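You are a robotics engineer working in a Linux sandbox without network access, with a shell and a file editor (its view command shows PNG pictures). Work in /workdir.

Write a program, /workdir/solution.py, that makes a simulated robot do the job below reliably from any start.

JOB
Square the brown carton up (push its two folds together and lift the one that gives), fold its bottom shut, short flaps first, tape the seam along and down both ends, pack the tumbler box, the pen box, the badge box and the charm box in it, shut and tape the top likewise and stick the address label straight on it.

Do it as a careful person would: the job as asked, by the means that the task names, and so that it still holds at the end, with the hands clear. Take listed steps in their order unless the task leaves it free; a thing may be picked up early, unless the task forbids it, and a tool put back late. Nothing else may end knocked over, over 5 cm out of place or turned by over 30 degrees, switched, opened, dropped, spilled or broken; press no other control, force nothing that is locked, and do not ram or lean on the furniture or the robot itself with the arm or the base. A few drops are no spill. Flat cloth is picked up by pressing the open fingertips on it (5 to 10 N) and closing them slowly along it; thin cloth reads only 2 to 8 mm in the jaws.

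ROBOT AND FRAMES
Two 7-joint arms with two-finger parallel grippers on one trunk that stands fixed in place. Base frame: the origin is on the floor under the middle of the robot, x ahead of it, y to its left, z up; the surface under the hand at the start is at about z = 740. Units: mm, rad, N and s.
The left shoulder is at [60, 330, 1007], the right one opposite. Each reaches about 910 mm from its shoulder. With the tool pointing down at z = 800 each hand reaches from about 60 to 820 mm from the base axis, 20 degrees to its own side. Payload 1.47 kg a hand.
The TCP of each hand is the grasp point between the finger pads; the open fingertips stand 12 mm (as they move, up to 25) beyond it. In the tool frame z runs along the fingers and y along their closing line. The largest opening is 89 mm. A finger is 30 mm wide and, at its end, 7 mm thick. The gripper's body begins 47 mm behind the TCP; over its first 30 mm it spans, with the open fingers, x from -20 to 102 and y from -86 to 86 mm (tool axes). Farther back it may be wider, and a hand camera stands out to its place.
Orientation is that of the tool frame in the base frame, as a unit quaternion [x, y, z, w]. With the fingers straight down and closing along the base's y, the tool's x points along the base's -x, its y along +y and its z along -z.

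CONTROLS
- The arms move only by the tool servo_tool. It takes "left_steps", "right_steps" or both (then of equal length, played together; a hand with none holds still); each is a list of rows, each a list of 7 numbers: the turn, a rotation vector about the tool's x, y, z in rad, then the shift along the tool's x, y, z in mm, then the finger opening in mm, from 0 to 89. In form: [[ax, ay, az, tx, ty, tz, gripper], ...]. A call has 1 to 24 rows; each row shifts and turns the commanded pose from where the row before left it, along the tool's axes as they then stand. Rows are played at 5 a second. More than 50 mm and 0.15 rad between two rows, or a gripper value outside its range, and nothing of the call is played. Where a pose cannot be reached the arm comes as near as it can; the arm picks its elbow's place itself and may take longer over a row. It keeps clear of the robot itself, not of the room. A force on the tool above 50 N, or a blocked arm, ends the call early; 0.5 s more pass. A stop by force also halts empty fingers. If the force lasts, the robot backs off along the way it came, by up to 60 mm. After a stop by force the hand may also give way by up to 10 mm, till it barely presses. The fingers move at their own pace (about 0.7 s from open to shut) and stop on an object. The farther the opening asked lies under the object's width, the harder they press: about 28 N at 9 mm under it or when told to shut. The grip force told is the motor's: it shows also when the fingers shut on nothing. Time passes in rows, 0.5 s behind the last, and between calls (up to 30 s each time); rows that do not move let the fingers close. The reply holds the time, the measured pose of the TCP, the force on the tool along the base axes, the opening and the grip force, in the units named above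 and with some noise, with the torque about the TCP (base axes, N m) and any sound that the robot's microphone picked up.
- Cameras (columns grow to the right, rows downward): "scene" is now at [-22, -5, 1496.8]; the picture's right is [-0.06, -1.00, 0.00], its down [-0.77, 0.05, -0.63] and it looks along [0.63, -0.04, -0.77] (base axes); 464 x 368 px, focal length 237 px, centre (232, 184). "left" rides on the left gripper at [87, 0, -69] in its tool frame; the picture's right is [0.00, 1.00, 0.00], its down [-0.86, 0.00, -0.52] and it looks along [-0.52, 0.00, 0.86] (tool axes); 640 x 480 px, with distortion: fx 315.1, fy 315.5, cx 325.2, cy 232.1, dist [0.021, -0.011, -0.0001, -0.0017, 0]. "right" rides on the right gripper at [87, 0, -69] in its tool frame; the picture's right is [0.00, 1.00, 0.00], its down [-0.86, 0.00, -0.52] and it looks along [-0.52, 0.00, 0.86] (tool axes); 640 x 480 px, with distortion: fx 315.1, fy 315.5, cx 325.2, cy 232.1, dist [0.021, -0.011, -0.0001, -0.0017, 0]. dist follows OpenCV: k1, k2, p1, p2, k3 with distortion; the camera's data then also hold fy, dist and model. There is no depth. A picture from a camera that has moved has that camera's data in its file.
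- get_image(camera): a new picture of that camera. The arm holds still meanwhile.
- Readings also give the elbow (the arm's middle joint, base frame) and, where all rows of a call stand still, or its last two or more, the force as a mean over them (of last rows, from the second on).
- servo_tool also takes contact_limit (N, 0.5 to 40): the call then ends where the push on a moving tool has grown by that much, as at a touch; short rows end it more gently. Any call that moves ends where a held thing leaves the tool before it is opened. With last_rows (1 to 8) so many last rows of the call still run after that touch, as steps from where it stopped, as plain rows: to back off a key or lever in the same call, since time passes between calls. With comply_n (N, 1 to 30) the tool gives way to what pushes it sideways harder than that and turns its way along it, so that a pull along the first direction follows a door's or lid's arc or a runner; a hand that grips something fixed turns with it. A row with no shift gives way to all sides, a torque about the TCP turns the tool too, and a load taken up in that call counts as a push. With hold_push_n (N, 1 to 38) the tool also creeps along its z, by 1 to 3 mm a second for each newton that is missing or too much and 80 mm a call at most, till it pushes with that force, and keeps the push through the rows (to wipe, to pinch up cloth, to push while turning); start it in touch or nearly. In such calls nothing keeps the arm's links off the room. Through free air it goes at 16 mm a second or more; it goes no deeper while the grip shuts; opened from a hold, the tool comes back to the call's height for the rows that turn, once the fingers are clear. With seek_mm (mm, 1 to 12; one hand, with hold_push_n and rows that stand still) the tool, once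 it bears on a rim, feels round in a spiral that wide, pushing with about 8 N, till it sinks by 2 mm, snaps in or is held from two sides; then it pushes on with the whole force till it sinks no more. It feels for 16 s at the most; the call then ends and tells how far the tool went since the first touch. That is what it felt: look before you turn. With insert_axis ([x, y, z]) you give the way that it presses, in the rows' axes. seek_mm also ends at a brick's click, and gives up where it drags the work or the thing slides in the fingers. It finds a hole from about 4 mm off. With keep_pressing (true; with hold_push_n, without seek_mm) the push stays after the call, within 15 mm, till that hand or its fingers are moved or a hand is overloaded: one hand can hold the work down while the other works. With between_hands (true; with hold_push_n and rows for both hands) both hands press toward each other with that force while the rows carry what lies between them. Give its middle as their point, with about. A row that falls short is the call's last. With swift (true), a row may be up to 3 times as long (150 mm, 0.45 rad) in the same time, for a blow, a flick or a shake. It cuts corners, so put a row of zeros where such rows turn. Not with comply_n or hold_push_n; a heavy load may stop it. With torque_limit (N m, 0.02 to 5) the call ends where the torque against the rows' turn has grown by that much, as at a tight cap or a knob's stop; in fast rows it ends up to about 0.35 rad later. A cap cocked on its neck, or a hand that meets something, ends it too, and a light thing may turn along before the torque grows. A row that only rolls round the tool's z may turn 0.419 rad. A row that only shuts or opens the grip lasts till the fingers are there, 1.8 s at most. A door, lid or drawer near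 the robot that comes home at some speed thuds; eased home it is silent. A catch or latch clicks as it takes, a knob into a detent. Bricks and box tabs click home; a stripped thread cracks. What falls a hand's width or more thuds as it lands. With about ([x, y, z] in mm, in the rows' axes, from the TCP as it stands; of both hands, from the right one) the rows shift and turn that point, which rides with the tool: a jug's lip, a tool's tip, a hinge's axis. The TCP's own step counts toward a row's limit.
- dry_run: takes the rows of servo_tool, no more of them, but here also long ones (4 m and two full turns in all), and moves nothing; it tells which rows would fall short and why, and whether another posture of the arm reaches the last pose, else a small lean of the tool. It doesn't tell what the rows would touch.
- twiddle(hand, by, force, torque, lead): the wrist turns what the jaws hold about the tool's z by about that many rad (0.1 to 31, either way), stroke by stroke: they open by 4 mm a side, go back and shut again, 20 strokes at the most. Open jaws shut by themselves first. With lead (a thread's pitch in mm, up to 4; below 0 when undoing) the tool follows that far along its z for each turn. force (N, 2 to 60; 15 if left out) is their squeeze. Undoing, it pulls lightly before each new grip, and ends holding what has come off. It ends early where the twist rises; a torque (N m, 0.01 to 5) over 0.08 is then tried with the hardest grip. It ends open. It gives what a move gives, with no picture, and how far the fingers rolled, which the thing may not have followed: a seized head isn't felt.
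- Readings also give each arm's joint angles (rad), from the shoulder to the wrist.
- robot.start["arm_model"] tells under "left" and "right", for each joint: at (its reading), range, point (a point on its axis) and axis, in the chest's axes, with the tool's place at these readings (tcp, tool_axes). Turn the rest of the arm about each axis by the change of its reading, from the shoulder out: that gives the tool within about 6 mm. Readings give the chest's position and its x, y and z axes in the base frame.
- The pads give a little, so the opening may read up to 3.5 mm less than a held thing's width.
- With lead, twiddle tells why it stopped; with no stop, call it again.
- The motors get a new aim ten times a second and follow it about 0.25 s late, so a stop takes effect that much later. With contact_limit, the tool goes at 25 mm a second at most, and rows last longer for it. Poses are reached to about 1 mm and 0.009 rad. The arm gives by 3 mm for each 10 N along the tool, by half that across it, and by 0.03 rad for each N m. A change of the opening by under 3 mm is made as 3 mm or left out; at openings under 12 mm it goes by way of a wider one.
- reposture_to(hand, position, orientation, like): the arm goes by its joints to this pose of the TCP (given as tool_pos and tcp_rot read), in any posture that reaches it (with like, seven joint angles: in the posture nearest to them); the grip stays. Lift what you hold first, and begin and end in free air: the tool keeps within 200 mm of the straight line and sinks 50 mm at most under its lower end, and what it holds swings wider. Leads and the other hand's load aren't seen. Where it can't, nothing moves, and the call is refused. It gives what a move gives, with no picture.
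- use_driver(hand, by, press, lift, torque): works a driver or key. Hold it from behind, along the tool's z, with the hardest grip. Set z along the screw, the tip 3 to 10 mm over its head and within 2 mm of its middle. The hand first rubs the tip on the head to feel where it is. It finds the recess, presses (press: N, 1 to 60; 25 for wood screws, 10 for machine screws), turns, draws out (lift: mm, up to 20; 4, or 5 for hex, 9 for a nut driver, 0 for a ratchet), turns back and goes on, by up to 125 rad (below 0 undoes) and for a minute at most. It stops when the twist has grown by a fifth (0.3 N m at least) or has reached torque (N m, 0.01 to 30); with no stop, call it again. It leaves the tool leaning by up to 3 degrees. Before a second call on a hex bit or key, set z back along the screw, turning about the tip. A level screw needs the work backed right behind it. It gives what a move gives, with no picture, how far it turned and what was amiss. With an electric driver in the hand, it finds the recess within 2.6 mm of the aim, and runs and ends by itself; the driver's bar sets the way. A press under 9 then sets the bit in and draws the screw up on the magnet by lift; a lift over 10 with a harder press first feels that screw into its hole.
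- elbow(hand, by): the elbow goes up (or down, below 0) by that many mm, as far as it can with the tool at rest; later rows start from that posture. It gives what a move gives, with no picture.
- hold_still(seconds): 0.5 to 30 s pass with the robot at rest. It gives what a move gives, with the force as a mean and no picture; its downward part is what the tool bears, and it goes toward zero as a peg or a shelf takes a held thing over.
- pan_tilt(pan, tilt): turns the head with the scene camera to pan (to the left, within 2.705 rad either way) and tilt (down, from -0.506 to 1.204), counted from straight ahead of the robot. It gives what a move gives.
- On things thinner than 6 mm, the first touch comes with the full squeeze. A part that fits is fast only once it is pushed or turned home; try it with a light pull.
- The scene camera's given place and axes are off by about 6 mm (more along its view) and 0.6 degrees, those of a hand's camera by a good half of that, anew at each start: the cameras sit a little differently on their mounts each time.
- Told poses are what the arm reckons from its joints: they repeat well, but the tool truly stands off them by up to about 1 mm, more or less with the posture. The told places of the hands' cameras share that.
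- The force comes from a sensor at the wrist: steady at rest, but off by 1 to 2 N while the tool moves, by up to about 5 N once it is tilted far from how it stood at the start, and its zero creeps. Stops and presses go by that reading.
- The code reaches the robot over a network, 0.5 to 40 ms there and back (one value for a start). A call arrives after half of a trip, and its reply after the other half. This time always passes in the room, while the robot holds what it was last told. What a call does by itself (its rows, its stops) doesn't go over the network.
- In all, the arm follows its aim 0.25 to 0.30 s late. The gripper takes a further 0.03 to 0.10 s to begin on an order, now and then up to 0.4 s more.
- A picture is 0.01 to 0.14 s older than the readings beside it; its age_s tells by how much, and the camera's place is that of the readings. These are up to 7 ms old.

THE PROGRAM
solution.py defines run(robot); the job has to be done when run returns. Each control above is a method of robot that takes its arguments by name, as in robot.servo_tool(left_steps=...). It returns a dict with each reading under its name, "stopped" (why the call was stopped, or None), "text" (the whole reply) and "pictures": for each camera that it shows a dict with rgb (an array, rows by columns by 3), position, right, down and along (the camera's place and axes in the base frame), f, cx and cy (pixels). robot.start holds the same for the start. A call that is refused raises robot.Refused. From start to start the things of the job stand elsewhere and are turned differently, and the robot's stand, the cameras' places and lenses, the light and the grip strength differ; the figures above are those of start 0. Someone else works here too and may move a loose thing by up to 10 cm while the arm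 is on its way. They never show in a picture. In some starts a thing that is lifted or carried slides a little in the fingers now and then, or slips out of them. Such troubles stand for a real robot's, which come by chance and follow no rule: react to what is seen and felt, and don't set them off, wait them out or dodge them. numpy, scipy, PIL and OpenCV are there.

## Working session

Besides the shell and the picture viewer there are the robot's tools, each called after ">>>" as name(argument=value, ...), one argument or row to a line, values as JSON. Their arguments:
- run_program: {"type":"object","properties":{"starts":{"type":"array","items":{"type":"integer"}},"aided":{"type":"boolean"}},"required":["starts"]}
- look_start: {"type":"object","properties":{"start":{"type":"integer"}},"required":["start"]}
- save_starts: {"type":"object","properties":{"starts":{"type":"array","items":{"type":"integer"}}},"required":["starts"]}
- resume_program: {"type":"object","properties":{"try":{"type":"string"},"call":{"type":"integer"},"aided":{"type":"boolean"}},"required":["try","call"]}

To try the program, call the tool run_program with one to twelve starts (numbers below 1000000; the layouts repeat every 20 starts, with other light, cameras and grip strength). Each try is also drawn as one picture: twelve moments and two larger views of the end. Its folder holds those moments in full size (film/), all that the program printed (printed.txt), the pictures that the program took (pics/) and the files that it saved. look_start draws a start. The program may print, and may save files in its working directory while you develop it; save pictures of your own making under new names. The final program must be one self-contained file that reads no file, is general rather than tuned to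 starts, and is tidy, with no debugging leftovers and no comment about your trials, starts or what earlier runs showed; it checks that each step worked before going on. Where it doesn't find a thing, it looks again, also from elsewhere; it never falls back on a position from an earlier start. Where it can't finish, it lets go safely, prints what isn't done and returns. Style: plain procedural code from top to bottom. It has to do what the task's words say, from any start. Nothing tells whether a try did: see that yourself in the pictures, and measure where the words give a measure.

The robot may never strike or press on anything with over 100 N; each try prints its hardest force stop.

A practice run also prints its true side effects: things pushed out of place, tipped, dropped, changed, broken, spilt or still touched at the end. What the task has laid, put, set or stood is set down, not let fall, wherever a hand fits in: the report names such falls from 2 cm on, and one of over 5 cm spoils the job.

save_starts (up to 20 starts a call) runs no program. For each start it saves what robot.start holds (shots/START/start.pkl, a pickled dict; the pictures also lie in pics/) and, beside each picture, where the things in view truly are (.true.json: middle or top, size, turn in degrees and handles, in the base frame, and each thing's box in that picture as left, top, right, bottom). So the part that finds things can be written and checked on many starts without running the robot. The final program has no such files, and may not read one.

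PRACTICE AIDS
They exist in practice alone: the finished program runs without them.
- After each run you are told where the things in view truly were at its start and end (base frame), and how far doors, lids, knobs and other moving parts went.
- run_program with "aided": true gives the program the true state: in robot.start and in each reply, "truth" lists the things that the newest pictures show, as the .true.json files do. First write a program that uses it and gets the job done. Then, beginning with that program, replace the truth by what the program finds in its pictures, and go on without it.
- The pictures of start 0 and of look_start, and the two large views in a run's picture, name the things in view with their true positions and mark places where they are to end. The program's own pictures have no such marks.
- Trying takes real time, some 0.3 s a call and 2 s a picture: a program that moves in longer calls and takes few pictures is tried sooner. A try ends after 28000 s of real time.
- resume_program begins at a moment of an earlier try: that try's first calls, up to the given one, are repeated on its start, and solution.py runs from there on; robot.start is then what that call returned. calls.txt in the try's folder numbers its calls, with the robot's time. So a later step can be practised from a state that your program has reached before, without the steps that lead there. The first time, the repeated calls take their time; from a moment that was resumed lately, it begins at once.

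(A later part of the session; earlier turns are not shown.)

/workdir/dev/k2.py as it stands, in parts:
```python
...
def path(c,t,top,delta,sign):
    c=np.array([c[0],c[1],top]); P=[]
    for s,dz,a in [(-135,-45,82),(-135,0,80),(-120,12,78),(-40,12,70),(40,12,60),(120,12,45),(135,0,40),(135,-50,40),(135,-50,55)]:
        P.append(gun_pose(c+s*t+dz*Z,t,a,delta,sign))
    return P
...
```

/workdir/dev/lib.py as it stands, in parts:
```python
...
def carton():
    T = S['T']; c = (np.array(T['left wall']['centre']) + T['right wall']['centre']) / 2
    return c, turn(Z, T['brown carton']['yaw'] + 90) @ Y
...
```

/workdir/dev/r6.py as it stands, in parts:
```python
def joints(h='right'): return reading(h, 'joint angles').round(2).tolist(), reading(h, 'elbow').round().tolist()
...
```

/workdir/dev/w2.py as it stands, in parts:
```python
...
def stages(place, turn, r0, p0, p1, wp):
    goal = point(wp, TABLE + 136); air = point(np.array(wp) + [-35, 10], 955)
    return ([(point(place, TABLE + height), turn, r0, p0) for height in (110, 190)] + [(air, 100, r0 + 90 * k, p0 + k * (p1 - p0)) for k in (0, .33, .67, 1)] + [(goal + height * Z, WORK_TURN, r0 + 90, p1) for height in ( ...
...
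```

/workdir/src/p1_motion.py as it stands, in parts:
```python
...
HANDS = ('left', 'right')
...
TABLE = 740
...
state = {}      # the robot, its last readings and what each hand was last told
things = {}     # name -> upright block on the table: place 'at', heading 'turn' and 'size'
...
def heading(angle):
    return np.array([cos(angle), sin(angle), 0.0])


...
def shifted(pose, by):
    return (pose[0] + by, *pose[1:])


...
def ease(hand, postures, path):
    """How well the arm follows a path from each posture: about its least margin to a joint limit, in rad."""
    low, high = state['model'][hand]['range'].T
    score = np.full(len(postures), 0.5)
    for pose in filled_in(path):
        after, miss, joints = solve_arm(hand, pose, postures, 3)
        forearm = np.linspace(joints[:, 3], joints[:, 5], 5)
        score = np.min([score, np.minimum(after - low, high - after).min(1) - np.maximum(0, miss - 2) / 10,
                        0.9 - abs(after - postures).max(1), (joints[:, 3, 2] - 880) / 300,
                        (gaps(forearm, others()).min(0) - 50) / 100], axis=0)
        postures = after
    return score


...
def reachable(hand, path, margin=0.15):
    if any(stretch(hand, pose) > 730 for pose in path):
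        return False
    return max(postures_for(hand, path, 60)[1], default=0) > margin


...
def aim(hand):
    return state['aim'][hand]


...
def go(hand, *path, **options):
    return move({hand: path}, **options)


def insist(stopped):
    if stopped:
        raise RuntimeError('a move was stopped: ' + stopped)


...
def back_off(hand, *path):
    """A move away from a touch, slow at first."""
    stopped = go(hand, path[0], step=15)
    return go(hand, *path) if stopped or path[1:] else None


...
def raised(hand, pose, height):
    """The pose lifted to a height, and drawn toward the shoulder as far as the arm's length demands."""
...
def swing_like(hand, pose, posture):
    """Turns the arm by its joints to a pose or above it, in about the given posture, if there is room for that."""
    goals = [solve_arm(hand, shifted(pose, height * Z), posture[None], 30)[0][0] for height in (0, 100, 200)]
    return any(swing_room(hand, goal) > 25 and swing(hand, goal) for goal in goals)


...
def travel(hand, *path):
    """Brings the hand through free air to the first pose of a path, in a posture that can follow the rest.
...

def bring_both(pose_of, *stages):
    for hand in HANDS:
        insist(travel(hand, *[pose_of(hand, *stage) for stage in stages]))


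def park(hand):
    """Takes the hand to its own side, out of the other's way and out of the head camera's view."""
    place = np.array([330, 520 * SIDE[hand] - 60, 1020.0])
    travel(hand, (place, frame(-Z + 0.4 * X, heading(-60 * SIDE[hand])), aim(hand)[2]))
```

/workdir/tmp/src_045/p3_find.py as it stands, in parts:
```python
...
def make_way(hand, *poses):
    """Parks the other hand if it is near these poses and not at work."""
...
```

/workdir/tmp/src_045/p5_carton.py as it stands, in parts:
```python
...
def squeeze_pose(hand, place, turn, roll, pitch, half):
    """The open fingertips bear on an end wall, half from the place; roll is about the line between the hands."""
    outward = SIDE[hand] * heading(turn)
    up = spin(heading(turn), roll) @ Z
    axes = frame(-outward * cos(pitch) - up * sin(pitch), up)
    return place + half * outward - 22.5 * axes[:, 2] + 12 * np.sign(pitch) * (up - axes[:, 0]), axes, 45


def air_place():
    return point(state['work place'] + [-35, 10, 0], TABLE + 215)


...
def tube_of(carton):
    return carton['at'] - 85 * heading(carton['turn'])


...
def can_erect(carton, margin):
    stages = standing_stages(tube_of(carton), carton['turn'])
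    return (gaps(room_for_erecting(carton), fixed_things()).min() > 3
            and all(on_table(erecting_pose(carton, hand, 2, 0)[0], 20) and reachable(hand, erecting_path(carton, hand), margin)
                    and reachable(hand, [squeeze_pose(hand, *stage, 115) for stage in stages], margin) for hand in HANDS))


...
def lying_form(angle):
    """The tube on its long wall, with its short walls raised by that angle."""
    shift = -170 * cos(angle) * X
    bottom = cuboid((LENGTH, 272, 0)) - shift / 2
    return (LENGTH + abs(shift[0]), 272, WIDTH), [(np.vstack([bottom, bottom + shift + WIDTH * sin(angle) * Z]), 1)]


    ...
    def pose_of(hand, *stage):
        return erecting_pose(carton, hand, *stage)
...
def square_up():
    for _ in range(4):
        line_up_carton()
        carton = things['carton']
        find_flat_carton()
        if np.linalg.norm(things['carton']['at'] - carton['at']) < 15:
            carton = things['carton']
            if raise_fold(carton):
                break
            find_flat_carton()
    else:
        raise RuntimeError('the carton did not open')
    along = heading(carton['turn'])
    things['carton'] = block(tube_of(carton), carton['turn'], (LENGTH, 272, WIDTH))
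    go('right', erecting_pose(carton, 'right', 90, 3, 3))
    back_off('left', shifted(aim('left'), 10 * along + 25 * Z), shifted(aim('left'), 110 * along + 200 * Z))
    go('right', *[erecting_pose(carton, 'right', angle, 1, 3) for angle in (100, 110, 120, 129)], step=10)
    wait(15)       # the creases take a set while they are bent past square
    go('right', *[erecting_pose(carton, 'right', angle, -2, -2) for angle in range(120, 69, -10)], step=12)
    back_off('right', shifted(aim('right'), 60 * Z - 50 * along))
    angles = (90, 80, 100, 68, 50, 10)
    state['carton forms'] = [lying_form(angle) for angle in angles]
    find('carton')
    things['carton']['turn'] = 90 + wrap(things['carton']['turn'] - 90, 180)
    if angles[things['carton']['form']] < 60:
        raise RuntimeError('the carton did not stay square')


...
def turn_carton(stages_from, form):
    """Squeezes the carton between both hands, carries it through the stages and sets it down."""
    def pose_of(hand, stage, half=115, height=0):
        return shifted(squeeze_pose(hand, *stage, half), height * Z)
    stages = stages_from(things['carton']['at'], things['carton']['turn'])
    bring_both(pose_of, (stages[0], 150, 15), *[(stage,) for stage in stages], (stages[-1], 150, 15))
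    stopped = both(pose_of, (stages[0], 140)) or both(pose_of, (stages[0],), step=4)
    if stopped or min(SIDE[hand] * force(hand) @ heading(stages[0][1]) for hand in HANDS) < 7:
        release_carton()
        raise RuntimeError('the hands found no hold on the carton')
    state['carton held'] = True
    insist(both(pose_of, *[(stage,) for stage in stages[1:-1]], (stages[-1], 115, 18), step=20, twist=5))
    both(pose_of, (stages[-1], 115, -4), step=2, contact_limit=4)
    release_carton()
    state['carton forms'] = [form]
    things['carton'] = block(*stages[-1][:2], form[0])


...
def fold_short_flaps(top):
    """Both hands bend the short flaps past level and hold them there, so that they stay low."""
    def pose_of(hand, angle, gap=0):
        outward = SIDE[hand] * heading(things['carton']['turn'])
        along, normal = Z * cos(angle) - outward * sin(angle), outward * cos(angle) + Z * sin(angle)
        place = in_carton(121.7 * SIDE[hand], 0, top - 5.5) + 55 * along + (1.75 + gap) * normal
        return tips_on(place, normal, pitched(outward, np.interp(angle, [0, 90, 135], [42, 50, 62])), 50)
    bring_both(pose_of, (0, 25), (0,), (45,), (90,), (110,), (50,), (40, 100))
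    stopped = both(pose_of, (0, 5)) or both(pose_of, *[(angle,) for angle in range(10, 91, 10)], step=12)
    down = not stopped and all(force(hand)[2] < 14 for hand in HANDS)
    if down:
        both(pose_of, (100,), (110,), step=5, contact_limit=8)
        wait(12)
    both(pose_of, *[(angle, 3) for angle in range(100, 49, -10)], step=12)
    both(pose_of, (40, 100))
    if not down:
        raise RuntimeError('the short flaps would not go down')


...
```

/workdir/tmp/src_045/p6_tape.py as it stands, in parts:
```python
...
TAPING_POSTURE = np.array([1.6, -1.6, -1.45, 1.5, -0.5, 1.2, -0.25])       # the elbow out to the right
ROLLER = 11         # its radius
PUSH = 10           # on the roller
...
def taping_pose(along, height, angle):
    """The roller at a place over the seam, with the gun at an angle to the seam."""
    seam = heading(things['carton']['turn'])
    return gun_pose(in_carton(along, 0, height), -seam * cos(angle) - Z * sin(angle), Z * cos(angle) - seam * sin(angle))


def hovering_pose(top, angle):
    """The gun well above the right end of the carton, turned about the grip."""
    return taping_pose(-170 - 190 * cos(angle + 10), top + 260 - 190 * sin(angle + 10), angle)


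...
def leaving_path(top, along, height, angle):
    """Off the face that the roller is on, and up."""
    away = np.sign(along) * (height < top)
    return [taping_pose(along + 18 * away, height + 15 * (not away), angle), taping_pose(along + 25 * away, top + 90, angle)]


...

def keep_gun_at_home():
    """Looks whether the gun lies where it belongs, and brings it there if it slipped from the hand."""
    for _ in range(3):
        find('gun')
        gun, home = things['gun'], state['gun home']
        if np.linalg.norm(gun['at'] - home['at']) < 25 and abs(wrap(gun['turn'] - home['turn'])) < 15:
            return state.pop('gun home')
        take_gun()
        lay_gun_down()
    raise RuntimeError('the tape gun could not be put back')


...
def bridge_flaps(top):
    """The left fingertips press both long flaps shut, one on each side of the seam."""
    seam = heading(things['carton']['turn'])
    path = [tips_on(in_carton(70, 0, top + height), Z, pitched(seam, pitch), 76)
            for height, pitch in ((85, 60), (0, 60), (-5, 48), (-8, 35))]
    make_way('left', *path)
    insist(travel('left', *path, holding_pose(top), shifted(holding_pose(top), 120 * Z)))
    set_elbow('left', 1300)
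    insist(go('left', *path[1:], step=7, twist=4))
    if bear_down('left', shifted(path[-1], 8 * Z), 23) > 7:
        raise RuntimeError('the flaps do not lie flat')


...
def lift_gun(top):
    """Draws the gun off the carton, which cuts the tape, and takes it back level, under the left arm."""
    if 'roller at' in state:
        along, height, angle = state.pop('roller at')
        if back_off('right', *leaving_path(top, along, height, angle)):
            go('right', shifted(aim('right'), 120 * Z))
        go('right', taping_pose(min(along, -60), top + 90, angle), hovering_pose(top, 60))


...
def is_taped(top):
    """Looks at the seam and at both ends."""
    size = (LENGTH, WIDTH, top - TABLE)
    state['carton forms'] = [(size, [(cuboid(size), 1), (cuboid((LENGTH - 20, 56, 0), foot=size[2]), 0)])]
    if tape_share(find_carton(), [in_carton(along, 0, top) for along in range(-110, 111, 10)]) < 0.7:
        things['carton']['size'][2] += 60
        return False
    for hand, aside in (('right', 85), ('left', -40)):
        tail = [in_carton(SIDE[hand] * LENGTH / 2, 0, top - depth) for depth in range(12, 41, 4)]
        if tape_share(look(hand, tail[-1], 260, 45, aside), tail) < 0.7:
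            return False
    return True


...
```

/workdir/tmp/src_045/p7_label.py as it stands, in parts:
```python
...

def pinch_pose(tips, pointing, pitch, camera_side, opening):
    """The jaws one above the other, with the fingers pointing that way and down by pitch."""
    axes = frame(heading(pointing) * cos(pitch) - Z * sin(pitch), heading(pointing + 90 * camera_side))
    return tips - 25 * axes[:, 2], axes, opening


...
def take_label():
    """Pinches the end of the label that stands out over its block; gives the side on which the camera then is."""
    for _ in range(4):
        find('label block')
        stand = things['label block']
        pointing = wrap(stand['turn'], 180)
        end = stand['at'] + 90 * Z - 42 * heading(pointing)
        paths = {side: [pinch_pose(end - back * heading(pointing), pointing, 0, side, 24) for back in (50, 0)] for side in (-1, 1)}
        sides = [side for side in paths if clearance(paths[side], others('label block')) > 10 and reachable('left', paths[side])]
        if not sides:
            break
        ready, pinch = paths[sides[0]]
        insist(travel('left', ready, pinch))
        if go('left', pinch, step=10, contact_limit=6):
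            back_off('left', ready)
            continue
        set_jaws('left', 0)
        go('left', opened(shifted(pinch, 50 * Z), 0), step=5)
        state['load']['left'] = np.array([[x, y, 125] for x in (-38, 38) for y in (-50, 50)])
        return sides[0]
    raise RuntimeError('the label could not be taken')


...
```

```bash
cd /workdir; for s in 100 101 104 105 106 107 108 111 112; do echo == $s; grep -n "ELBOW left\|lift_gun<.*STOP\|back_off<lift_gun.*STOP" runs/046_start$s/log.txt | cut -c1-230; done; grep -n -A12 "== lift_gun" runs/046_start106/log.txt | cut -c1-260 | head -40
```

```text
== 100
131:299 ELBOW left [ 136.9  250.9 1283. ] [ 136.9  250.9 1283. ] [0.74, 0.2, 0.13, 1.79, 0.15, 0.64, -0.32]
234:452 ELBOW left [  32.1  120.  1217. ] [  93.   202.1 1273. ] [-1.52, -0.33, 2.29, 1.74, 0.53, 0.72, -0.51]
526:976 ELBOW left [ 103.2  194.1 1268. ] [ 132.   221.9 1275. ] [1.06, 0.28, -0.21, 1.94, 0.41, 0.45, -0.56]
== 101
146:321 ELBOW left [ 119.2  266.1 1291.9] [ 118.   266.9 1291.9] [0.78, 0.12, 0.07, 1.9, 0.16, 0.61, -0.29]
413:816 ELBOW left [ 156.1  265.1 1281. ] [ 156.1  265.1 1281. ] [0.38, 0.24, 0.5, 2.04, -0.04, 0.38, -0.17]
== 104
127:279 ELBOW left [ 133.8  257.  1285.9] [ 133.8  257.  1285.9] [0.69, 0.18, 0.18, 1.82, 0.15, 0.64, -0.34]
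399:780 ELBOW left [ 151.1  242.  1275.9] [ 151.1  242.  1275.9] [0.67, 0.26, 0.22, 1.96, 0.12, 0.4, -0.3]
== 105
137:305 ELBOW left [ 101.   281.9 1297.9] [ 101.   281.9 1297.9] [1.02, 0.04, -0.19, 2.0, 0.21, 0.6, -0.37]
215:409 back_off<lift_gun r [ 323  103 1006] F[-0.4 -0.9 -4.3] w22.1 g28  STOP the right arm fell short
217:410 lift_gun<tape_seam r [ 323  103 1006] F[-0.1 -1.  -4.3] w22.1 g28  STOP the right arm fell short
454:868 ELBOW left [ 127.9  279.1 1291.8] [ 127.9  279.1 1291.8] [0.28, 0.13, 0.62, 2.17, 0.08, 0.36, -0.27]
== 106
130:291 ELBOW left [ 144.8  247.  1280. ] [ 143.9  248.  1279.9] [0.72, 0.23, 0.11, 1.75, 0.18, 0.67, -0.38]
446:855 ELBOW left [  69.   144.1 1240. ] [ 117.   195.  1265.8] [-1.78, -0.36, 2.59, 1.87, 0.58, 0.5, -0.61]
526:963 back_off<lift_gun r [ 353   60 1006] F[-0.5 -1.3 -2.3] w22.1 g28 : snap STOP stopped in row 5 (left hand): the arm was blocked (arm near the other arm); the commanded pose is now the meas
527:965 lift_gun<tape_seam r [ 352   58 1065] F[-2.9 -5.1 -8.6] w22.1 g28  STOP the right arm fell short
== 107
106:256 ELBOW left [ 128.1  250.2 1285. ] [ 128.1  250.2 1285. ] [0.87, 0.18, -0.01, 1.81, 0.17, 0.64, -0.31]
378:762 ELBOW left [ 157.2  244.9 1275.2] [ 157.2  244.9 1275.2] [0.59, 0.27, 0.31, 1.96, 0.03, 0.4, -0.2]
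== 108
130:283 ELBOW left [ 136.8  259.  1286. ] [ 136.8  259.  1286. ] [0.66, 0.18, 0.18, 1.82, 0.14, 0.64, -0.33]
425:816 ELBOW left [ 310.1  364.9 1165. ] [ 174.1  268.  1274.9] [0.27, 0.29, 0.6, 1.98, -0.08, 0.4, -0.19]
== 111
106:248 ELBOW left [ 112.1  259.  1290.9] [ 112.1  259.  1290.9] [0.98, 0.12, -0.07, 1.9, 0.14, 0.61, -0.24]
401:784 ELBOW left [ 130.   239.9 1281.9] [ 129.   239.9 1282. ] [0.91, 0.21, 0.02, 2.03, 0.18, 0.39, -0.3]
== 112
132:301 ELBOW left [  91.1  217.9 1280.8] [ 104.8  231.9 1283.9] [1.41, 0.21, -0.59, 1.82, 0.35, 0.65, -0.39]
408:805 ELBOW left [ 154.   242.9 1276. ] [ 154.   242.9 1276. ] [0.65, 0.27, 0.25, 1.96, 0.07, 0.41, -0.23]
206:394 == lift_gun 928.5
207-396 back_off<lift_gun r [370  63 951] F[-0.2 -1.4 -2.6] w22.1 g28  
208-397 back_off<lift_gun r [ 367   69 1089] F[-0.6 -0.8 -2.7] w22.1 g28 : snap 
209-401 lift_gun<tape_seam r [ 599 -380 1190] F[-0.3  0.  -2.9] w22.1 g28  
210-401 == lay_gun_down
211-405 SWING right [ 1.4 -1.1 -1.   2.1 -1.4  1.   0. ] [-0.7 -0.4  0.   2.5  0.9  0.6  1.8] True
212-407 travel<lay_gun_down r [ 558 -510 1002] F[-0.1 -0.4 -3.4] w22.1 g27  
213-409 lay_gun_down<tape_seam r [ 559 -509  835] F[-0.4 -0.4 -3.1] w22.1 g28  
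214-409 == lower right
215-412 lower<lay_gun_down r [ 559 -509  787] F[-0.1 -0.3 -3.1] w22.1 g28  
216-415 lower<lay_gun_down r [ 559 -509  773] F[-0.4 -0.3 -0.8] w22.1 g28  STOP stopped in row 13 (right hand): the force on the tool changed by as much as was asked; the commanded pose now 
217-415    -> lower 0.3
218-416 set_jaws<release r [ 559 -509  773] F[-0.3 -0.5  0.9] w55.8 g0  
--
524:959 == lift_gun 845.5
525-960 back_off<lift_gun r [356  55 868] F[ 0.  -1.4 -2.4] w22.1 g28  
526-963 back_off<lift_gun r [ 353   60 1006] F[-0.5 -1.3 -2.3] w22.1 g28 : snap STOP stopped in row 5 (left hand): the arm was blocked (arm near the other arm); the commanded pose is now the meas
527-965 lift_gun<tape_seam r [ 352   58 1065] F[-2.9 -5.1 -8.6] w22.1 g28  STOP the right arm fell short
528-965    joints [[2.83, 0.61, -1.61, 2.22, -0.99, 1.05, 0.64]] [array([ 353.3,   59.5, 1126. ])] 6]
529-stops so far: 1
530-969 lift_gun<tape_seam r [ 606 -374 1112] F[-0.2 -0.5 -2.9] w22.1 g28  
531-969 == lay_gun_down
532-969 SWING right [ 2.2  0.  -2.5  1.8 -2.5 -0.5  1.6] [ 2.2  0.  -2.5  1.8 -2.5 -0.5  1.6] False
533-981 change_posture<change_posture r [ 565 -514 1000] F[ 0.  -0.5 -2.9] w22.1 g28  
534-981 POSTURE right [ 2.2  0.  -2.5  1.8 -2.5 -0.5  1.6] [ 1.6 -0.8 -1.4  2.   1.8 -0.9  0.9] 
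535-982 lay_gun_down<tape_seam r [ 566 -514  902] F[ 0.2 -0.6  1.3] w0.0 g22 : thud STOP stopped in row 4 (right hand): the held thing left the tool; the commanded pose is now the measured one
536-984 set_jaws<release r [ 566 -514  902] F[ 0.1 -0.5  1.2] w56.1 g0  
```

```bash
cd /workdir; grep -A7 "== lift_gun" runs/046_start105/log.txt | cut -c1-200 | head -10; grep -h "snap" runs/046_start1*/log.txt | awk '{print $2}' | sort | uniq -c; grep -B3 -A3 "RAISED\|blocked" runs/046_start103/log.txt | cut -c1-260 | head -40
```

```text
407 == lift_gun 928.5
408 back_off<lift_gun r [325 101 950] F[ 0.1 -1.2 -4.1] w22.1 g28  
409 back_off<lift_gun r [ 323  103 1006] F[-0.4 -0.9 -4.3] w22.1 g28  STOP the right arm fell short
409    joints [[1.64, 0.29, -0.13, 2.04, -1.32, 1.58, 0.92]] [array([ 320.7,  107.9, 1090.1])] 8]
410 lift_gun<tape_seam r [ 323  103 1006] F[-0.1 -1.  -4.3] w22.1 g28  STOP the right arm fell short
410    joints [[1.64, 0.29, -0.13, 2.04, -1.32, 1.58, 0.92]] [array([ 323.4,  103.3, 1126.3])] 8]
414 lift_gun<tape_seam r [ 570 -334 1188] F[ 0.5 -1.1 -4.6] w22.1 g28 : snap 
414 == lay_gun_down
--
970 == lift_gun 845.5
     21 back_off<lift_gun
      1 lift_gun<tape_seam
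     14 roll<run_tape
1058 change_posture<change_posture l [593  71 976] F[-0.2 -0.2  0.5] w88.8  
1058 POSTURE left [-1.1  1.4  1.3  2.5 -0.7  0.2 -1.1] [ 0.5  0.1 -0.1  2.4 -0.  -0.2  0. ] 
1058 SPOT v44 label block [704.5  17.3] 162.3 form 0 clear true [705.0, 17.0, 785.0] -108.0
1064 travel<take_label l [592  53 854] F[0.1 0.2 0.4] w23.7  STOP stopped in row 13 (left hand): the arm was blocked; the commanded pose is now the measured one
1064 RAISED take_label RuntimeError('a move was stopped: stopped in row 13 (left hand): the arm was blocked; the commanded pose is now the measured one') 
1064 RAISED stick_label RuntimeError('a move was stopped: stopped in row 13 (left hand): the arm was blocked; the commanded pose is now the measured one') 
1064 == let_go
1067 back_off<let_go l [ 591   52 1019] F[-0.3  0.4  0.2] w23.7  
1072 change_posture<change_posture l [ 330  459 1021] F[0.2 0.  0.6] w23.7  
```

```bash
cd /workdir; for s in 100 101 104 105 107 108 111 112 103; do echo == $s; sed -n '/== take_label/,/== rub_label/p' runs/046_start$s/log.txt | grep "POSTURE\|SPOT\|CANNOT" | cut -c1-200; done
```

```text
== 100
1130 SPOT v47 label block [652.   77.7] 0.8 form 0 clear true [650.0, 75.0, 785.0] -90.0
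1141 POSTURE left [ 0.9 -0.  -0.3  2.2  2.3 -0.2 -2.2] [ 1.1  0.6 -0.3  2.4 -2.2  1.3  1.5] 
1161 POSTURE left [ 1.1  0.5 -0.4  2.3 -2.3  1.2  1.4] [ 1.3  0.7 -0.9  1.7 -1.4 -0.8 -0.1] 
1175 POSTURE left [ 1.3  0.6 -1.   1.8 -1.5 -0.8 -0.1] [ 1.4  0.6 -2.5  2.3 -2.4 -1.2  0.7] 
== 101
972 SPOT v41 label block [732.3  96.3] 177.8 form 0 clear true [731.0, 95.0, 785.0] -93.0
982 POSTURE left [-1.1  1.1  1.7  2.2 -1.9  0.9  1.1] [ 0.8  0.6 -0.2  2.3 -2.5  1.3  1.5] 
1001 POSTURE left [ 0.7  0.6 -0.2  2.1 -2.6  1.1  1.4] [ 1.4  0.6 -1.   1.9 -1.4 -0.7 -0.2] 
1014 POSTURE left [ 1.4  0.5 -1.   2.  -1.5 -0.7 -0.1] [ 1.4  0.6 -2.5  2.3 -2.4 -1.2  0.7] 
== 104
930 SPOT v39 label block [753.7  24.5] 180.9 form 0 clear true [750.0, 25.0, 785.0] -90.0
939 POSTURE left [ 0.4  0.2  0.   2.2  0.2 -0.1 -0.2] [ 0.8  0.7 -0.   2.  -2.4  1.3  1.3] 
960 POSTURE left [ 0.7  0.7 -0.1  1.9 -2.4  1.1  1.2] [ 0.6  0.5  0.   1.7 -1.9 -0.4 -0. ] 
960 CANNOT left ease -1.40 [0.57, 0.46, 0.04, 1.73, -1.85, -0.35, -0.01] 2 every row is in reach
970 POSTURE left [ 0.6  0.5  0.   1.7 -1.9 -0.4 -0. ] [ 1.3  0.6 -0.8  1.8 -1.4 -0.7 -0.1] 
984 POSTURE left [ 1.3  0.5 -0.9  1.9 -1.6 -0.7 -0.1] [ 1.4  0.6 -2.5  2.3 -2.4 -1.2  0.7] 
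== 105
1023 SPOT v49 label block [570.3 188.5] 12.6 form 0 clear true [571.0, 189.0, 785.0] -78.0
1031 POSTURE left [-0.1 -0.6  0.5  2.7  0.6  0.3 -0.5] [ 0.6  0.5  0.3  2.6 -2.   1.7  1.5] 
1050 POSTURE left [ 0.5  0.3  0.2  2.6 -2.2  1.5  1.4] [ 2.7 -0.6 -1.9  2.1 -1.7  0.1 -0.6] 
== 107
915 SPOT v37 label block [750.7  76. ] 0.0 form 0 clear true [750.0, 75.0, 785.0] -90.0
950 POSTURE left [ 0.6  0.3  0.   1.8 -2.1 -0.4  0.2] [ 0.5 -1.3 -0.7  2.7 -0.8  1.3 -0.9] 
== 108
966 SPOT v43 label block [699.1 177.1] 179.4 form 0 clear true [700.0, 175.0, 785.0] -90.0
975 POSTURE left [-1.4  1.1  1.8  2.4 -1.9  0.8  1.2] [ 0.8  0.5 -0.3  2.5 -2.6  1.4  1.6] 
995 POSTURE left [ 0.8  0.5 -0.4  2.4 -2.7  1.2  1.6] [ 1.3  0.7 -1.   1.8 -1.4 -0.8 -0.1] 
1008 POSTURE left [ 1.4  0.5 -1.   1.9 -1.5 -0.8 -0.1] [ 1.4  0.6 -2.5  2.3 -2.4 -1.2  0.7] 
== 111
942 POSTURE left [-1.2  1.5  1.3  2.5 -0.7  0.3 -1.1] [ 0.2 -0.3  0.   2.7 -0.7 -0.2  0.6] 
942 SPOT v39 label block [598.9  73. ] 0.8 form 0 clear true [600.0, 75.0, 785.0] -90.0
950 POSTURE left [ 0.2 -0.3  0.   2.7 -0.7 -0.2  0.6] [ 0.6  0.5  0.3  2.5 -2.2  1.6  1.4] 
971 POSTURE left [ 0.6  0.4  0.2  2.5 -2.3  1.4  1.3] [ 1.3  0.5 -0.8  1.9 -1.5 -0.6 -0.2] 
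985 POSTURE left [ 1.3  0.4 -0.8  2.  -1.6 -0.6 -0.1] [ 1.4  0.6 -2.5  2.3 -2.4 -1.2  0.7] 
== 112
964 SPOT v40 label block [669.6  35.8] 155.4 form 0 clear true [667.0, 34.0, 785.0] -115.0
974 POSTURE left [-1.  -0.   1.3  2.4 -0.7 -0.2  0.7] [-1.6 -1.8  2.1  2.3  0.6 -1.3 -0.2] 
== 103
1058 POSTURE left [-1.1  1.4  1.3  2.5 -0.7  0.2 -1.1] [ 0.5  0.1 -0.1  2.4 -0.  -0.2  0. ] 
1058 SPOT v44 label block [704.5  17.3] 162.3 form 0 clear true [705.0, 17.0, 785.0] -108.0
1072 POSTURE left [ 1.6  0.8 -1.1  2.4  0.2 -1.  -0.9] [ 0.5 -1.3 -0.7  2.7 -0.7  1.3 -0.9] 
```

```bash
cd /workdir; grep -n "tumbler\|== carry\|== move_aside\|== pack\|RAISED\|thud\|-> lower\|-> seize" runs/046_start102/log.txt | cut -c1-220 | head -50; grep -c "== move_aside" runs/046_start1*/log.txt
```

```text
7:8 SPOT v01 tumbler box [634.3 247.3] -6.4 form 0 clear true [634.0, 247.0, 768.0] 172.0
18:23 SPOT v05 tumbler box [638.1 242.6] 172.1 form 0 clear true [634.0, 247.0, 768.0] 172.0
195:359    -> lower 2.2
233:434 == pack_boxes
234:434 == pack tumbler box -33 747
235:434 == move_aside tumbler box
236:434 == carry tumbler box left (0, -15, 0) 810 18
237:434 == seize left tumbler box (0, -15, 0)
240:442 SPOT v22 tumbler box [630.4 248. ] 171.8 form 0 clear true [634.0, 247.0, 768.0] 172.0
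246:450    -> seize True
251:461    -> lower 0.6
257:474 SPOT v23 tumbler box [344.3 142.9] 30.4 form 0 clear true [340.0, 147.0, 768.0] 30.0
258:474 == move_aside tumbler box
259:474 == carry tumbler box left (0, 0, -30) 810 18
260:474 == seize left tumbler box (0, 0, -30)
262:478 SPOT v24 tumbler box [348.9 151.7] 30.2 form 0 UNCLEAR true [340.0, 147.0, 768.0] 30.0
268:487    -> seize True
272:489    -> lower 83.6
277:492    -> lower 81.0
281:496 SPOT v25 tumbler box [310.4 113.1] 31.3 form 1 clear true [304.0, 117.0, 820.0] 123.0
282:496 RAISED pack RuntimeError('the tumbler box stands on end') 
283:496 RAISED pack_boxes RuntimeError('the tumbler box stands on end') 
runs/046_start100/log.txt:2
runs/046_start101/log.txt:2
runs/046_start102/log.txt:2
runs/046_start103/log.txt:3
runs/046_start104/log.txt:2
runs/046_start105/log.txt:3
runs/046_start106/log.txt:4
runs/046_start107/log.txt:1
runs/046_start108/log.txt:2
runs/046_start109/log.txt:1
runs/046_start111/log.txt:2
runs/046_start112/log.txt:2
```

```bash
cd /workdir; sed -n 234,281p runs/046_start102/log.txt | cut -c1-170; cat dev/world.py; cat dev/off.py | head -40
```

```text
434 == pack tumbler box -33 747
434 == move_aside tumbler box
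434 == carry tumbler box left (0, -15, 0) 810 18
434 == seize left tumbler box (0, -15, 0)
442 change_posture<change_posture l [673 237 894] F[-0.4 -0.9  0.7] w78.0  
442 POSTURE left [-1.  -0.4  0.3  2.3 -2.7 -1.   1.1] [ 0.6  1.1 -1.1  0.9  0.9  1.8  2.8] 
442 SPOT v22 tumbler box [630.4 248. ] 171.8 form 0 clear true [634.0, 247.0, 768.0] 172.0
444 seize<carry l [649 245 840] F[-0.2 -0.3  0.1] w78.0  
446 seize<carry l [636 246 789] F[ 0.  -0.5 -0.1] w78.0  
448 set_jaws<seize l [636 246 789] F[-0.4 -0.9  1.6] w54.8  
449 seize<carry l [641 245 808] F[-0.1 -0.5 -2. ] w54.8  
450 seize<carry l [664 242 894] F[-0.4 -0.7 -1.8] w54.8  
450    -> seize True
456 travel<carry l [337 146 860] F[ 0.3 -0.5 -1.5] w54.8  
456 == lower left
459 lower<carry l [337 146 802] F[ 0.6 -0.6 -1.6] w54.8  
461 lower<carry l [338 146 789] F[ 0.1 -0.7 -1.6] w54.8  STOP stopped in row 11 (left hand): the force on the tool changed by as much as was asked; the commanded pose now
461    -> lower 0.6
462 set_jaws<release l [338 146 789] F[ 0.  -0.9  0.3] w65.2  
464 back_off<carry l [337 146 899] F[ 0.3 -0.7  0. ] w65.2  
466 change_posture<change_posture l [ 336  146 1028] F[ 0.4 -0.6 -0.2] w65.2  
474 change_posture<change_posture l [ 299  178 1027] F[ 0.3 -0.8  0.6] w88.8  
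474 POSTURE left [ 2.8  0.8 -2.1  2.7  0.6  0.9  0.7] [-0.7 -1.6  0.6  2.7  1.   1.7 -0.9] 
474 SPOT v23 tumbler box [344.3 142.9] 30.4 form 0 clear true [340.0, 147.0, 768.0] 30.0
474 == move_aside tumbler box
474 == carry tumbler box left (0, 0, -30) 810 18
474 == seize left tumbler box (0, 0, -30)
478 travel<seize l [319 126 896] F[ 0.5 -0.5  0.3] w78.0  
478 SPOT v24 tumbler box [348.9 151.7] 30.2 form 0 UNCLEAR true [340.0, 147.0, 768.0] 30.0
480 seize<carry l [319 127 839] F[ 0.4 -0.6 -0.1] w78.0  
483 seize<carry l [318 126 786] F[ 0.1 -0.9 -0.3] w78.0  
484 set_jaws<seize l [318 127 786] F[ 0.1 -0.9  0.3] w54.8  
486 seize<carry l [319 127 806] F[ 0.4 -0.4 -2. ] w54.8  
487 seize<carry l [319 127 895] F[ 0.  -0.7 -1.9] w54.8  
487    -> seize True
488 travel<carry l [323 131 870] F[ 6.1  0.4 26.2] w55.2  
488 == lower left
489 lower<carry l [324 131 869] F[ 0.1 -0.4 -1.9] w54.8  STOP stopped in row 1 (left hand): the force on the tool changed by as much as was asked; the commanded pose now 
489    -> lower 83.6
490 back_off<carry l [323 131 870] F[-0.1 -0.6 -2.1] w54.8  
491 travel<carry l [323 128 867] F[-0.9  6.7 22. ] w54.8  
491 == lower left
492 lower<carry l [323 128 866] F[ 0.2 -0.4 -1.7] w54.8  STOP stopped in row 1 (left hand): the force on the tool changed by as much as was asked; the commanded pose now 
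492    -> lower 81.0
493 set_jaws<release l [323 128 867] F[ 0.2 -0.6  0.1] w65.2  
494 back_off<carry l [323 128 895] F[ 0.1 -0.5  0.1] w65.2  
496 travel<look l [ 301  171 1027] F[ 0.4 -1.2  0.3] w88.8  
496 SPOT v25 tumbler box [310.4 113.1] 31.3 form 1 clear true [304.0, 117.0, 820.0] 123.0
exec(open('off.py').read())
def world(s):
    v = load(s); T = truth(s); near, left = state['table']
    for h in HANDS: state['readings'][h + '_tool_pos'] = [330, 520 * SIDE[h] - 60, 1020]
    state['fixtures'] = [block((near + 660 + step / 2, left - 620), 0, (400 - step, 460, 45 + 1.4 * step)) for step in range(0, 170, 32)]
    for n in BOXES: things[n] = dict(block(T[n]['centre'], T[n]['yaw'], BOXES[n]), form=0)
    c = T.get('brown carton'); things['carton'] = block(np.array(c['centre']) + 85 * heading(c['yaw']), c['yaw'] + 180, FLAT) if c else spot(v, 'carton')
    if not c: things['carton']['turn'] = 90 + wrap(things['carton']['turn'] - 90, 180)
    c = T.get('address label') or T['label block']; things['label block'] = block(c['centre'], c['yaw'] + 90, (117, 104, 92))
    things['gun'] = block((678, -653), -4, (310, 126, 60)) if s == 3 else spot(v, 'gun')
    if s == 9: things['gun'] = block((570, -680), 0, (310, 126, 60))
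import json, glob, sys, time, pickle, os
for f in sorted(glob.glob('/workdir/src/p[1-8]_*.py')): exec(open(f).read())
np.set_printoptions(precision=1, suppress=True, linewidth=200)
def shot(p):
    c = json.load(open(p[:-4] + '.json')); c['rgb'] = cv2.imread(p)[..., ::-1].copy(); return c
class Fake:
    def get_image(self, camera): return {'pictures': {camera: self.s}}
def load(s):
    r = Fake(); r.start = pickle.load(open(f'/workdir/shots/{s % 20}/start.pkl', 'rb')); begin(r)
    v = view_of(f'/workdir/shots/{s % 20}/pics/000_scene.png', 'scene'); state['table'] = find_table(v); state['carton forms'] = [solid(FLAT)]; return v
def view_of(p, cam):
    state['robot'].s = shot(p); return picture(cam)
def hand_from_camera(p, hand):
    c = shot(p); C = np.column_stack([[0, 1, 0], [-0.8554, 0, -0.518], [-0.518, 0, 0.8554]])
    R = np.column_stack([c['right'], c['down'], c['along']]) @ C.T
    state['readings'][hand + '_tool_pos'] = c['position'] - R @ CAMERA_AT; state['readings'][hand + '_tcp_rot'] = Rotation.from_matrix(R).as_quat()
    state['readings'][HANDS[hand == 'left'] + '_tool_pos'] = [330, -520 * SIDE[hand] - 60, 1020]
def truth(s):
    return {t['name']: t for f in glob.glob('/workdir/shots/%d/pics/*.true.json' % s) for t in json.load(open(f))['things']}
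def overlay(v, shape, at, turn, im=None):
    if im is None: im = np.clip(cv2.cvtColor(cv2.merge([v['hue'], v['saturation'], v['value']]), cv2.COLOR_HSV2BGR) * 200, 0, 255).astype(np.uint8)
    m = silhouette(v, shape, at, turn); im[cv2.morphologyEx(m, cv2.MORPH_GRADIENT, np.ones((2, 2))) > 0] = (0, 0, 255); return im
```

```bash
cd /workdir; for s in 101 104; do echo == $s; awk '/== run_tape 845/,/== lay_gun_down/' runs/046_start$s/log.txt | grep -v "==\|->" | awk '{ if ($0 ~ /rip|snap/) print NR, $0; }' | cut -c1-110; done;  echo; awk '/== run_tape 845/,/== lay_gun_down/' runs/046_start101/log.txt | cut -c1-100 | head -75
```

```text
== 101
3 862 roll<run_tape r [ 642 -479  885] F[ 2.3 -6.  -4.8] w22.0 g27 : rip, snap, rip 
5 864 roll<run_tape r [ 641 -477  898] F[ 2.9 -7.2 -5.7] w22.5 g28 : snap, rip 
6 865 roll<run_tape r [ 640 -477  912] F[ 3.2 -7.6 -6.6] w22.5 g28 : rip 
7 866 roll<run_tape r [ 640 -476  924] F[ 3.3 -7.9 -6.8] w22.5 g28 : rip 
9 869 round_corner<run_tape r [ 632 -460  964] F[ 1.1 -3.9 -2.6] w22.0 g28 : rip 
13 877 roll<run_tape r [ 574 -358 1030] F[-0.3 -0.7  4. ] w22.0 g28 : rip 
14 879 roll<run_tape r [ 558 -328 1036] F[-0.5 -0.6  4.1] w22.0 g28 : rip 
15 881 roll<run_tape r [ 540 -298 1040] F[-0.6 -0.1  5. ] w22.0 g28 : rip 
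16 883 roll<run_tape r [ 523 -267 1043] F[-0.4 -0.2  3.8] w22.0 g28 : rip, rip 
17 884 roll<run_tape r [ 505 -237 1045] F[ 0.5 -0.4  4. ] w22.0 g28 : rip 
26 896 roll<run_tape r [ 482 -196 1047] F[ 0.1 -0.2  6. ] w22.0 g28 : rip 
27 898 roll<run_tape r [ 458 -155 1046] F[-0.1  0.3  4.2] w22.0 g28 : rip 
28 900 roll<run_tape r [ 434 -115 1040] F[0.1 0.1 4.2] w22.0 g28 : rip 
29 903 roll<run_tape r [ 412  -75 1032] F[0.4 0.  4.6] w22.0 g27 : rip 
30 905 roll<run_tape r [ 389  -36 1020] F[0.3 0.  4.8] w22.0 g28 : rip 
33 916 roll<run_tape r [337  54 911] F[-1.7  5.3 -4.2] w22.0 g28 : rip 
37 919 roll<run_tape r [338  50 897] F[-4.   8.5 -3.7] w22.0 g28 : rip 
40 922 roll<run_tape r [339  49 870] F[-5.   9.5 -3.6] w22.0 g28 : rip, snap, rip 
42 925 back_off<lift_gun r [ 323   78 1005] F[ 0.6  1.1 -4.7] w22.0 g28 : snap 
== 104
2 823 roll<run_tape r [ 635 -508  884] F[ 3.5 -7.1 -3.3] w21.8 g28 : rip 
3 824 roll<run_tape r [ 634 -507  884] F[ 4.1 -8.4 -3. ] w21.8 g28 : snap, rip 
5 825 roll<run_tape r [ 634 -506  897] F[ 4.7 -8.7 -5. ] w22.6 g28 : snap, rip 
6 827 roll<run_tape r [ 634 -506  911] F[ 4.6 -8.9 -4.7] w22.6 g28 : rip 
7 828 roll<run_tape r [ 632 -506  924] F[ 5.1 -9.4 -5.1] w22.6 g28 : rip 
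9 831 round_corner<run_tape r [ 626 -489  963] F[ 2.3 -5.3 -1.2] w21.8 g28 : rip 
13 839 roll<run_tape r [ 570 -384 1032] F[ 0.7 -1.4  5.6] w21.8 g28 : rip 
14 841 roll<run_tape r [ 554 -352 1038] F[ 0.4 -1.   6.1] w21.8 g28 : rip 
15 842 roll<run_tape r [ 538 -322 1042] F[ 0.2 -1.   6.2] w21.8 g28 : rip 
16 844 roll<run_tape r [ 521 -292 1046] F[ 0.8 -0.8  5.9] w21.8 g28 : rip, rip 
17 846 roll<run_tape r [ 504 -260 1048] F[ 0.6 -1.6  5.1] w21.8 g28 : rip 
27 860 roll<run_tape r [ 460 -177 1049] F[ 0.2 -1.2  7.6] w21.8 g28 : rip, rip 
28 862 roll<run_tape r [ 437 -135 1044] F[ 0.2 -0.8  5.7] w21.8 g28 : rip 
29 864 roll<run_tape r [ 415  -95 1035] F[ 0.8 -1.6  5.6] w21.8 g28 : rip 
30 866 roll<run_tape r [ 393  -56 1022] F[ 0.5 -1.3  5.6] w21.8 g28 : rip 
33 877 roll<run_tape r [342  37 910] F[-5.1  7.3 -3.9] w21.8 g28 : rip 
34 878 roll<run_tape r [342  37 897] F[-4.7  7.4 -4.1] w21.8 g27 : rip 
36 880 roll<run_tape r [342  37 868] F[-4.4  7.  -4. ] w21.8 g28 : rip, snap, rip 
38 883 back_off<lift_gun r [ 331   58 1005] F[-0.7 -0.2 -4.8] w21.8 g28 : snap 

856 == run_tape 845.5
860 run_tape<tape_seam r [ 658 -503  884] F[-1.2  0.1 -5.2] w22.0 g28  
860 == roll -8
861 roll<run_tape r [ 644 -479  884] F[ 0.5 -3.1 -5.3] w22.0 g28  
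862 roll<run_tape r [ 642 -479  885] F[ 2.3 -6.  -4.8] w22.0 g27 : rip, snap, rip 
863 roll<run_tape r [ 642 -478  886] F[ 3.2 -7.6 -4.7] w22.0 g28  
864 roll<run_tape r [ 641 -477  898] F[ 2.9 -7.2 -5.7] w22.5 g28 : snap, rip 
865 roll<run_tape r [ 640 -477  912] F[ 3.2 -7.6 -6.6] w22.5 g28 : rip 
866 roll<run_tape r [ 640 -476  924] F[ 3.3 -7.9 -6.8] w22.5 g28 : rip 
866    -> roll 0.4
868 round_corner<run_tape r [ 633 -463  957] F[ 3.  -6.2 -6.2] w22.5 g28  
869 round_corner<run_tape r [ 632 -460  964] F[ 1.1 -3.9 -2.6] w22.0 g28 : rip 
870 round_corner<run_tape r [ 632 -457  967] F[-0.9 -1.  -4.4] w22.0 g28  
875 run_tape<tape_seam r [ 591 -387 1030] F[-1.4  0.5 -5.4] w22.0 g28  
875 == roll -2
876 roll<run_tape r [ 592 -388 1026] F[-0.6 -0.3  5.1] w22.0 g28  
877 roll<run_tape r [ 574 -358 1030] F[-0.3 -0.7  4. ] w22.0 g28 : rip 
879 roll<run_tape r [ 558 -328 1036] F[-0.5 -0.6  4.1] w22.0 g28 : rip 
881 roll<run_tape r [ 540 -298 1040] F[-0.6 -0.1  5. ] w22.0 g28 : rip 
883 roll<run_tape r [ 523 -267 1043] F[-0.4 -0.2  3.8] w22.0 g28 : rip, rip 
884 roll<run_tape r [ 505 -237 1045] F[ 0.5 -0.4  4. ] w22.0 g28 : rip 
884    -> roll -2.2
884 == hold_beside_seam 845.5
886 RESUMED stopped in row 3 (left hand): the held thing left the tool; the comman [ 0.   0.5 -1.1]
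887 back_off<hold_beside_seam l [ 450 -140  882] F[-0.1  0.  -1.3] w75.5  
887 back_off<hold_beside_seam l [ 450 -140  882] F[-0.1  0.  -1.3] w75.5  
891 hold_beside_seam<run_tape l [515 -94 897] F[-0.2  0.3 -0.9] w0.0  
891 == bear_down left 22
892 bear_down<hold_beside_seam l [514 -95 872] F[ 0.1  0.1 -0.9] w0.0  
893 bear_down<hold_beside_seam l [515 -95 870] F[-1.4  1.9  6.4] w0.0  
893 bear_down<hold_beside_seam l [515 -95 870] F[-3.5  4.4 15.1] w0.0  
894 bear_down<hold_beside_seam l [515 -94 870] F[-4.7  5.7 20.7] w0.0  
894    -> bear_down -2.2
894 == roll -2.1905271061034615
896 roll<run_tape r [ 482 -196 1047] F[ 0.1 -0.2  6. ] w22.0 g28 : rip 
898 roll<run_tape r [ 458 -155 1046] F[-0.1  0.3  4.2] w22.0 g28 : rip 
900 roll<run_tape r [ 434 -115 1040] F[0.1 0.1 4.2] w22.0 g28 : rip 
903 roll<run_tape r [ 412  -75 1032] F[0.4 0.  4.6] w22.0 g27 : rip 
905 roll<run_tape r [ 389  -36 1020] F[0.3 0.  4.8] w22.0 g28 : rip 
905    -> roll -3.4
910 round_corner<run_tape r [356  21 976] F[ 0.4  1.  -4.6] w22.0 g28  
914 run_tape<tape_seam r [332  63 909] F[ 0.9  0.6 -4.3] w22.0 g28  
914 == roll -2
916 roll<run_tape r [337  54 911] F[-1.7  5.3 -4.2] w22.0 g28 : rip 
916 roll<run_tape r [338  52 911] F[-3.1  6.8 -3.9] w22.0 g28  
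917 roll<run_tape r [339  51 911] F[-3.7  8.1 -3.7] w22.0 g28  
918 roll<run_tape r [339  50 910] F[-4.1  8.8 -3.4] w22.0 g28  
919 roll<run_tape r [338  50 897] F[-4.   8.5 -3.7] w22.0 g28 : rip 
920 roll<run_tape r [338  49 897] F[-5.   9.2 -3.5] w22.0 g27  
921 roll<run_tape r [339  49 884] F[-4.6  8.7 -3.8] w22.0 g28  
922 roll<run_tape r [339  49 870] F[-5.   9.5 -3.6] w22.0 g28 : rip, snap, rip 
922    -> roll 7.0
922 == lift_gun 845.5
923 back_off<lift_gun r [328  71 867] F[ 0.6  1.1 -4.6] w22.0 g28  
925 back_off<lift_gun r [ 323   78 1005] F[ 0.6  1.1 -4.7] w22.0 g28 : snap 
929 lift_gun<tape_seam r [ 574 -361 1106] F[-0.3  0.8 -4.8] w22.0 g28  
929 == lay_gun_down
```

```bash
cd /workdir; rm -rf tmp/src_046; cp -r src tmp/src_046; cd src; python3 - <<'E'
import re
def sub(f, a, b):
    s = open(f).read(); assert s.count(a) == 1, (f, a, s.count(a)); open(f, 'w').write(s.replace(a, b))
# 1 tube
sub('p5_carton.py', "return carton['at'] - 85 * heading(carton['turn'])", "return carton['at'] - 95 * heading(carton['turn'])")
sub('p5_carton.py', '''def air_place():''', '''def squeezing_path(hand, stages):
    """A hand's whole way: from beside the carton, through the stages, and off it again."""
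    first, last = (shifted(squeeze_pose(hand, *stage, 150), 15 * Z) for stage in (stages[0], stages[-1]))
    return [first, *[squeeze_pose(hand, *stage, 115) for stage in stages], last]


def air_place():''')
sub('p5_carton.py', "and reachable(hand, [squeeze_pose(hand, *stage, 115) for stage in stages], margin) for hand in HANDS))",
    "and reachable(hand, squeezing_path(hand, stages), margin) for hand in HANDS))")
sub('p5_carton.py', '''    bring_both(pose_of, (stages[0], 150, 15), *[(stage,) for stage in stages], (stages[-1], 150, 15))
''', '''    for hand in HANDS:
        insist(travel(hand, *squeezing_path(hand, stages)))
''')
sub('p5_carton.py', '''    bring_both(pose_of, (0, 25), (0,), (45,), (90,), (110,), (50,), (40, 100))
''', '''    for hand in HANDS:
        insist(travel(hand, *[pose_of(hand, *stage) for stage in ((0, 25), (0,), (45,), (90,), (110,), (50,), (40, 100))]))
''')
sub('p1_motion.py', '''def bring_both(pose_of, *stages):
    for hand in HANDS:
        insist(travel(hand, *[pose_of(hand, *stage) for stage in stages]))


''', '')
sub('p5_carton.py', '''    angles = (90, 80, 100, 68, 50, 10)
    state['carton forms'] = [lying_form(angle) for angle in angles]
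''', '''    state['carton forms'] = [lying_form(angle) for angle in (85, 50, 10)]
''')
sub('p5_carton.py', "    if angles[things['carton']['form']] < 60:", "    if things['carton']['form']:")
# 2 postures
open('p1_motion.py', 'a').write('''

def take_posture(hand, pose, posture):
    """Brings the hand high above a pose, with the arm in about the given posture."""
    go(hand, raised(hand, aim(hand), 1020))
    if not swing_like(hand, raised(hand, pose, 1020), posture):
        park(hand)
        swing_like(hand, raised(hand, pose, 1020), posture)
''')
sub('p1_motion.py', "(joints[:, 3, 2] - 880) / 300,\n", "(joints[:, 3, 2] - 880) / 300, (joints[:, 5, 2] - TABLE - 60) / 100,\n")
sub('p6_tape.py', '''ROLLER = 11 ''', '''BRIDGING_POSTURE = np.array([0.7, 0.2, 0.15, 1.9, 0.15, 0.5, -0.3])        # the left elbow high, clear of the right wrist
ROLLER = 11 ''')
sub('p6_tape.py', '''    make_way('left', *path)
    insist(travel('left', *path, holding_pose''', '''    make_way('left', *path)
    take_posture('left', path[0], BRIDGING_POSTURE)
    insist(travel('left', *path, holding_pose''')
sub('p6_tape.py', '''    return [taping_pose(along + 18 * away, height + 15 * (not away), angle), taping_pose(along + 25 * away, top + 90, angle)]''',
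 '''    return [taping_pose(along + 16 * away, height + 15 * (not away), angle), taping_pose(along + 16 * away, top + 45, max(angle, 20))]''')
sub('p6_tape.py', '''            go('right', shifted(aim('right'), 120 * Z))
        go('right', taping_pose(min(along, -60), top + 90, angle), hovering_pose(top, 60))''', '''            go('right', shifted(aim('right'), 40 * Z))
        go('right', taping_pose(min(along, -60), top + 90, max(angle, 20)), hovering_pose(top, 60))''')
sub('p6_tape.py', '''        keep_gun_at_home()
        if is_taped''', '''        try:
            keep_gun_at_home()
        except RuntimeError as trouble:
            print('The tape gun is not back in its place: %s.' % trouble)
        if is_taped''')
sub('p6_tape.py', "for along in range(-110, 111, 10)]) < 0.7:", "for along in range(-110, 111, 10)]) < 0.85:")
sub('p6_tape.py', "tail) < 0.7:", "tail) < 0.85:")
# 3 label
sub('p7_label.py', '''def pinch_pose(''', '''PINCHING_POSTURE = np.array([0.8, 0.6, -0.2, 2.3, -2.4, 1.3, 1.5])       # the wrist above the level hand


def pinch_pose(''')
sub('p7_label.py', '''        insist(travel('left', ready, pinch))
        if go('left', pinch, step=10, contact_limit=6):
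            back_off('left', ready)
            continue
''', '''        make_way('left', ready)
        take_posture('left', ready, PINCHING_POSTURE)
        if travel('left', ready, pinch) or go('left', pinch, step=10, contact_limit=6):
            back_off('left', shifted(aim('left'), -30 * heading(pointing)))
            continue
''')
E
head -12 p7_label.py; cat mk.sh rs.sh; grep -n "gun home" p*.py
```

```text
# ---------------------------------------------------------------- the label

PINCHING_POSTURE = np.array([0.8, 0.6, -0.2, 2.3, -2.4, 1.3, 1.5])       # the wrist above the level hand


def pinch_pose(tips, pointing, pitch, camera_side, opening):
    """The jaws one above the other, with the fingers pointing that way and down by pitch."""
    axes = frame(heading(pointing) * cos(pitch) - Z * sin(pitch), heading(pointing + 90 * camera_side))
    return tips - 25 * axes[:, 2], axes, opening

#!/bin/bash
cd /workdir/src; cat "$@" > ../solution.py; python3 -m py_compile ../solution.py; python3 undefined.py ../solution.py; date
#!/bin/bash
# usage: rs.sh try pklprefix body.py   -> builds a solution.py that goes on from that dump; prints the call number
cd /workdir/src; pk=$(ls ../runs/$1/at$2_*.pkl | head -1)
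echo "DUMP = '$(base64 -w0 $pk)'" > ../tmp/dump.py
./mk.sh p[1-8]_*.py d0_debug.py ../tmp/dump.py $3
t=$((10#$2)); grep hold_still ../runs/$1/calls.txt | awk -v t=$t '($2-t)^2<0.6'
p6_tape.py:85:            state.setdefault('gun home', things['gun'])
p6_tape.py:97:    rest = resting_gun_pose(state['gun home'])
p6_tape.py:106:    things['gun'] = state['gun home']
p6_tape.py:114:        gun, home = things['gun'], state['gun home']
p6_tape.py:116:            return state.pop('gun home')
p8_run.py:10:    if 'gun home' in state and len(state['load']['right']):
```

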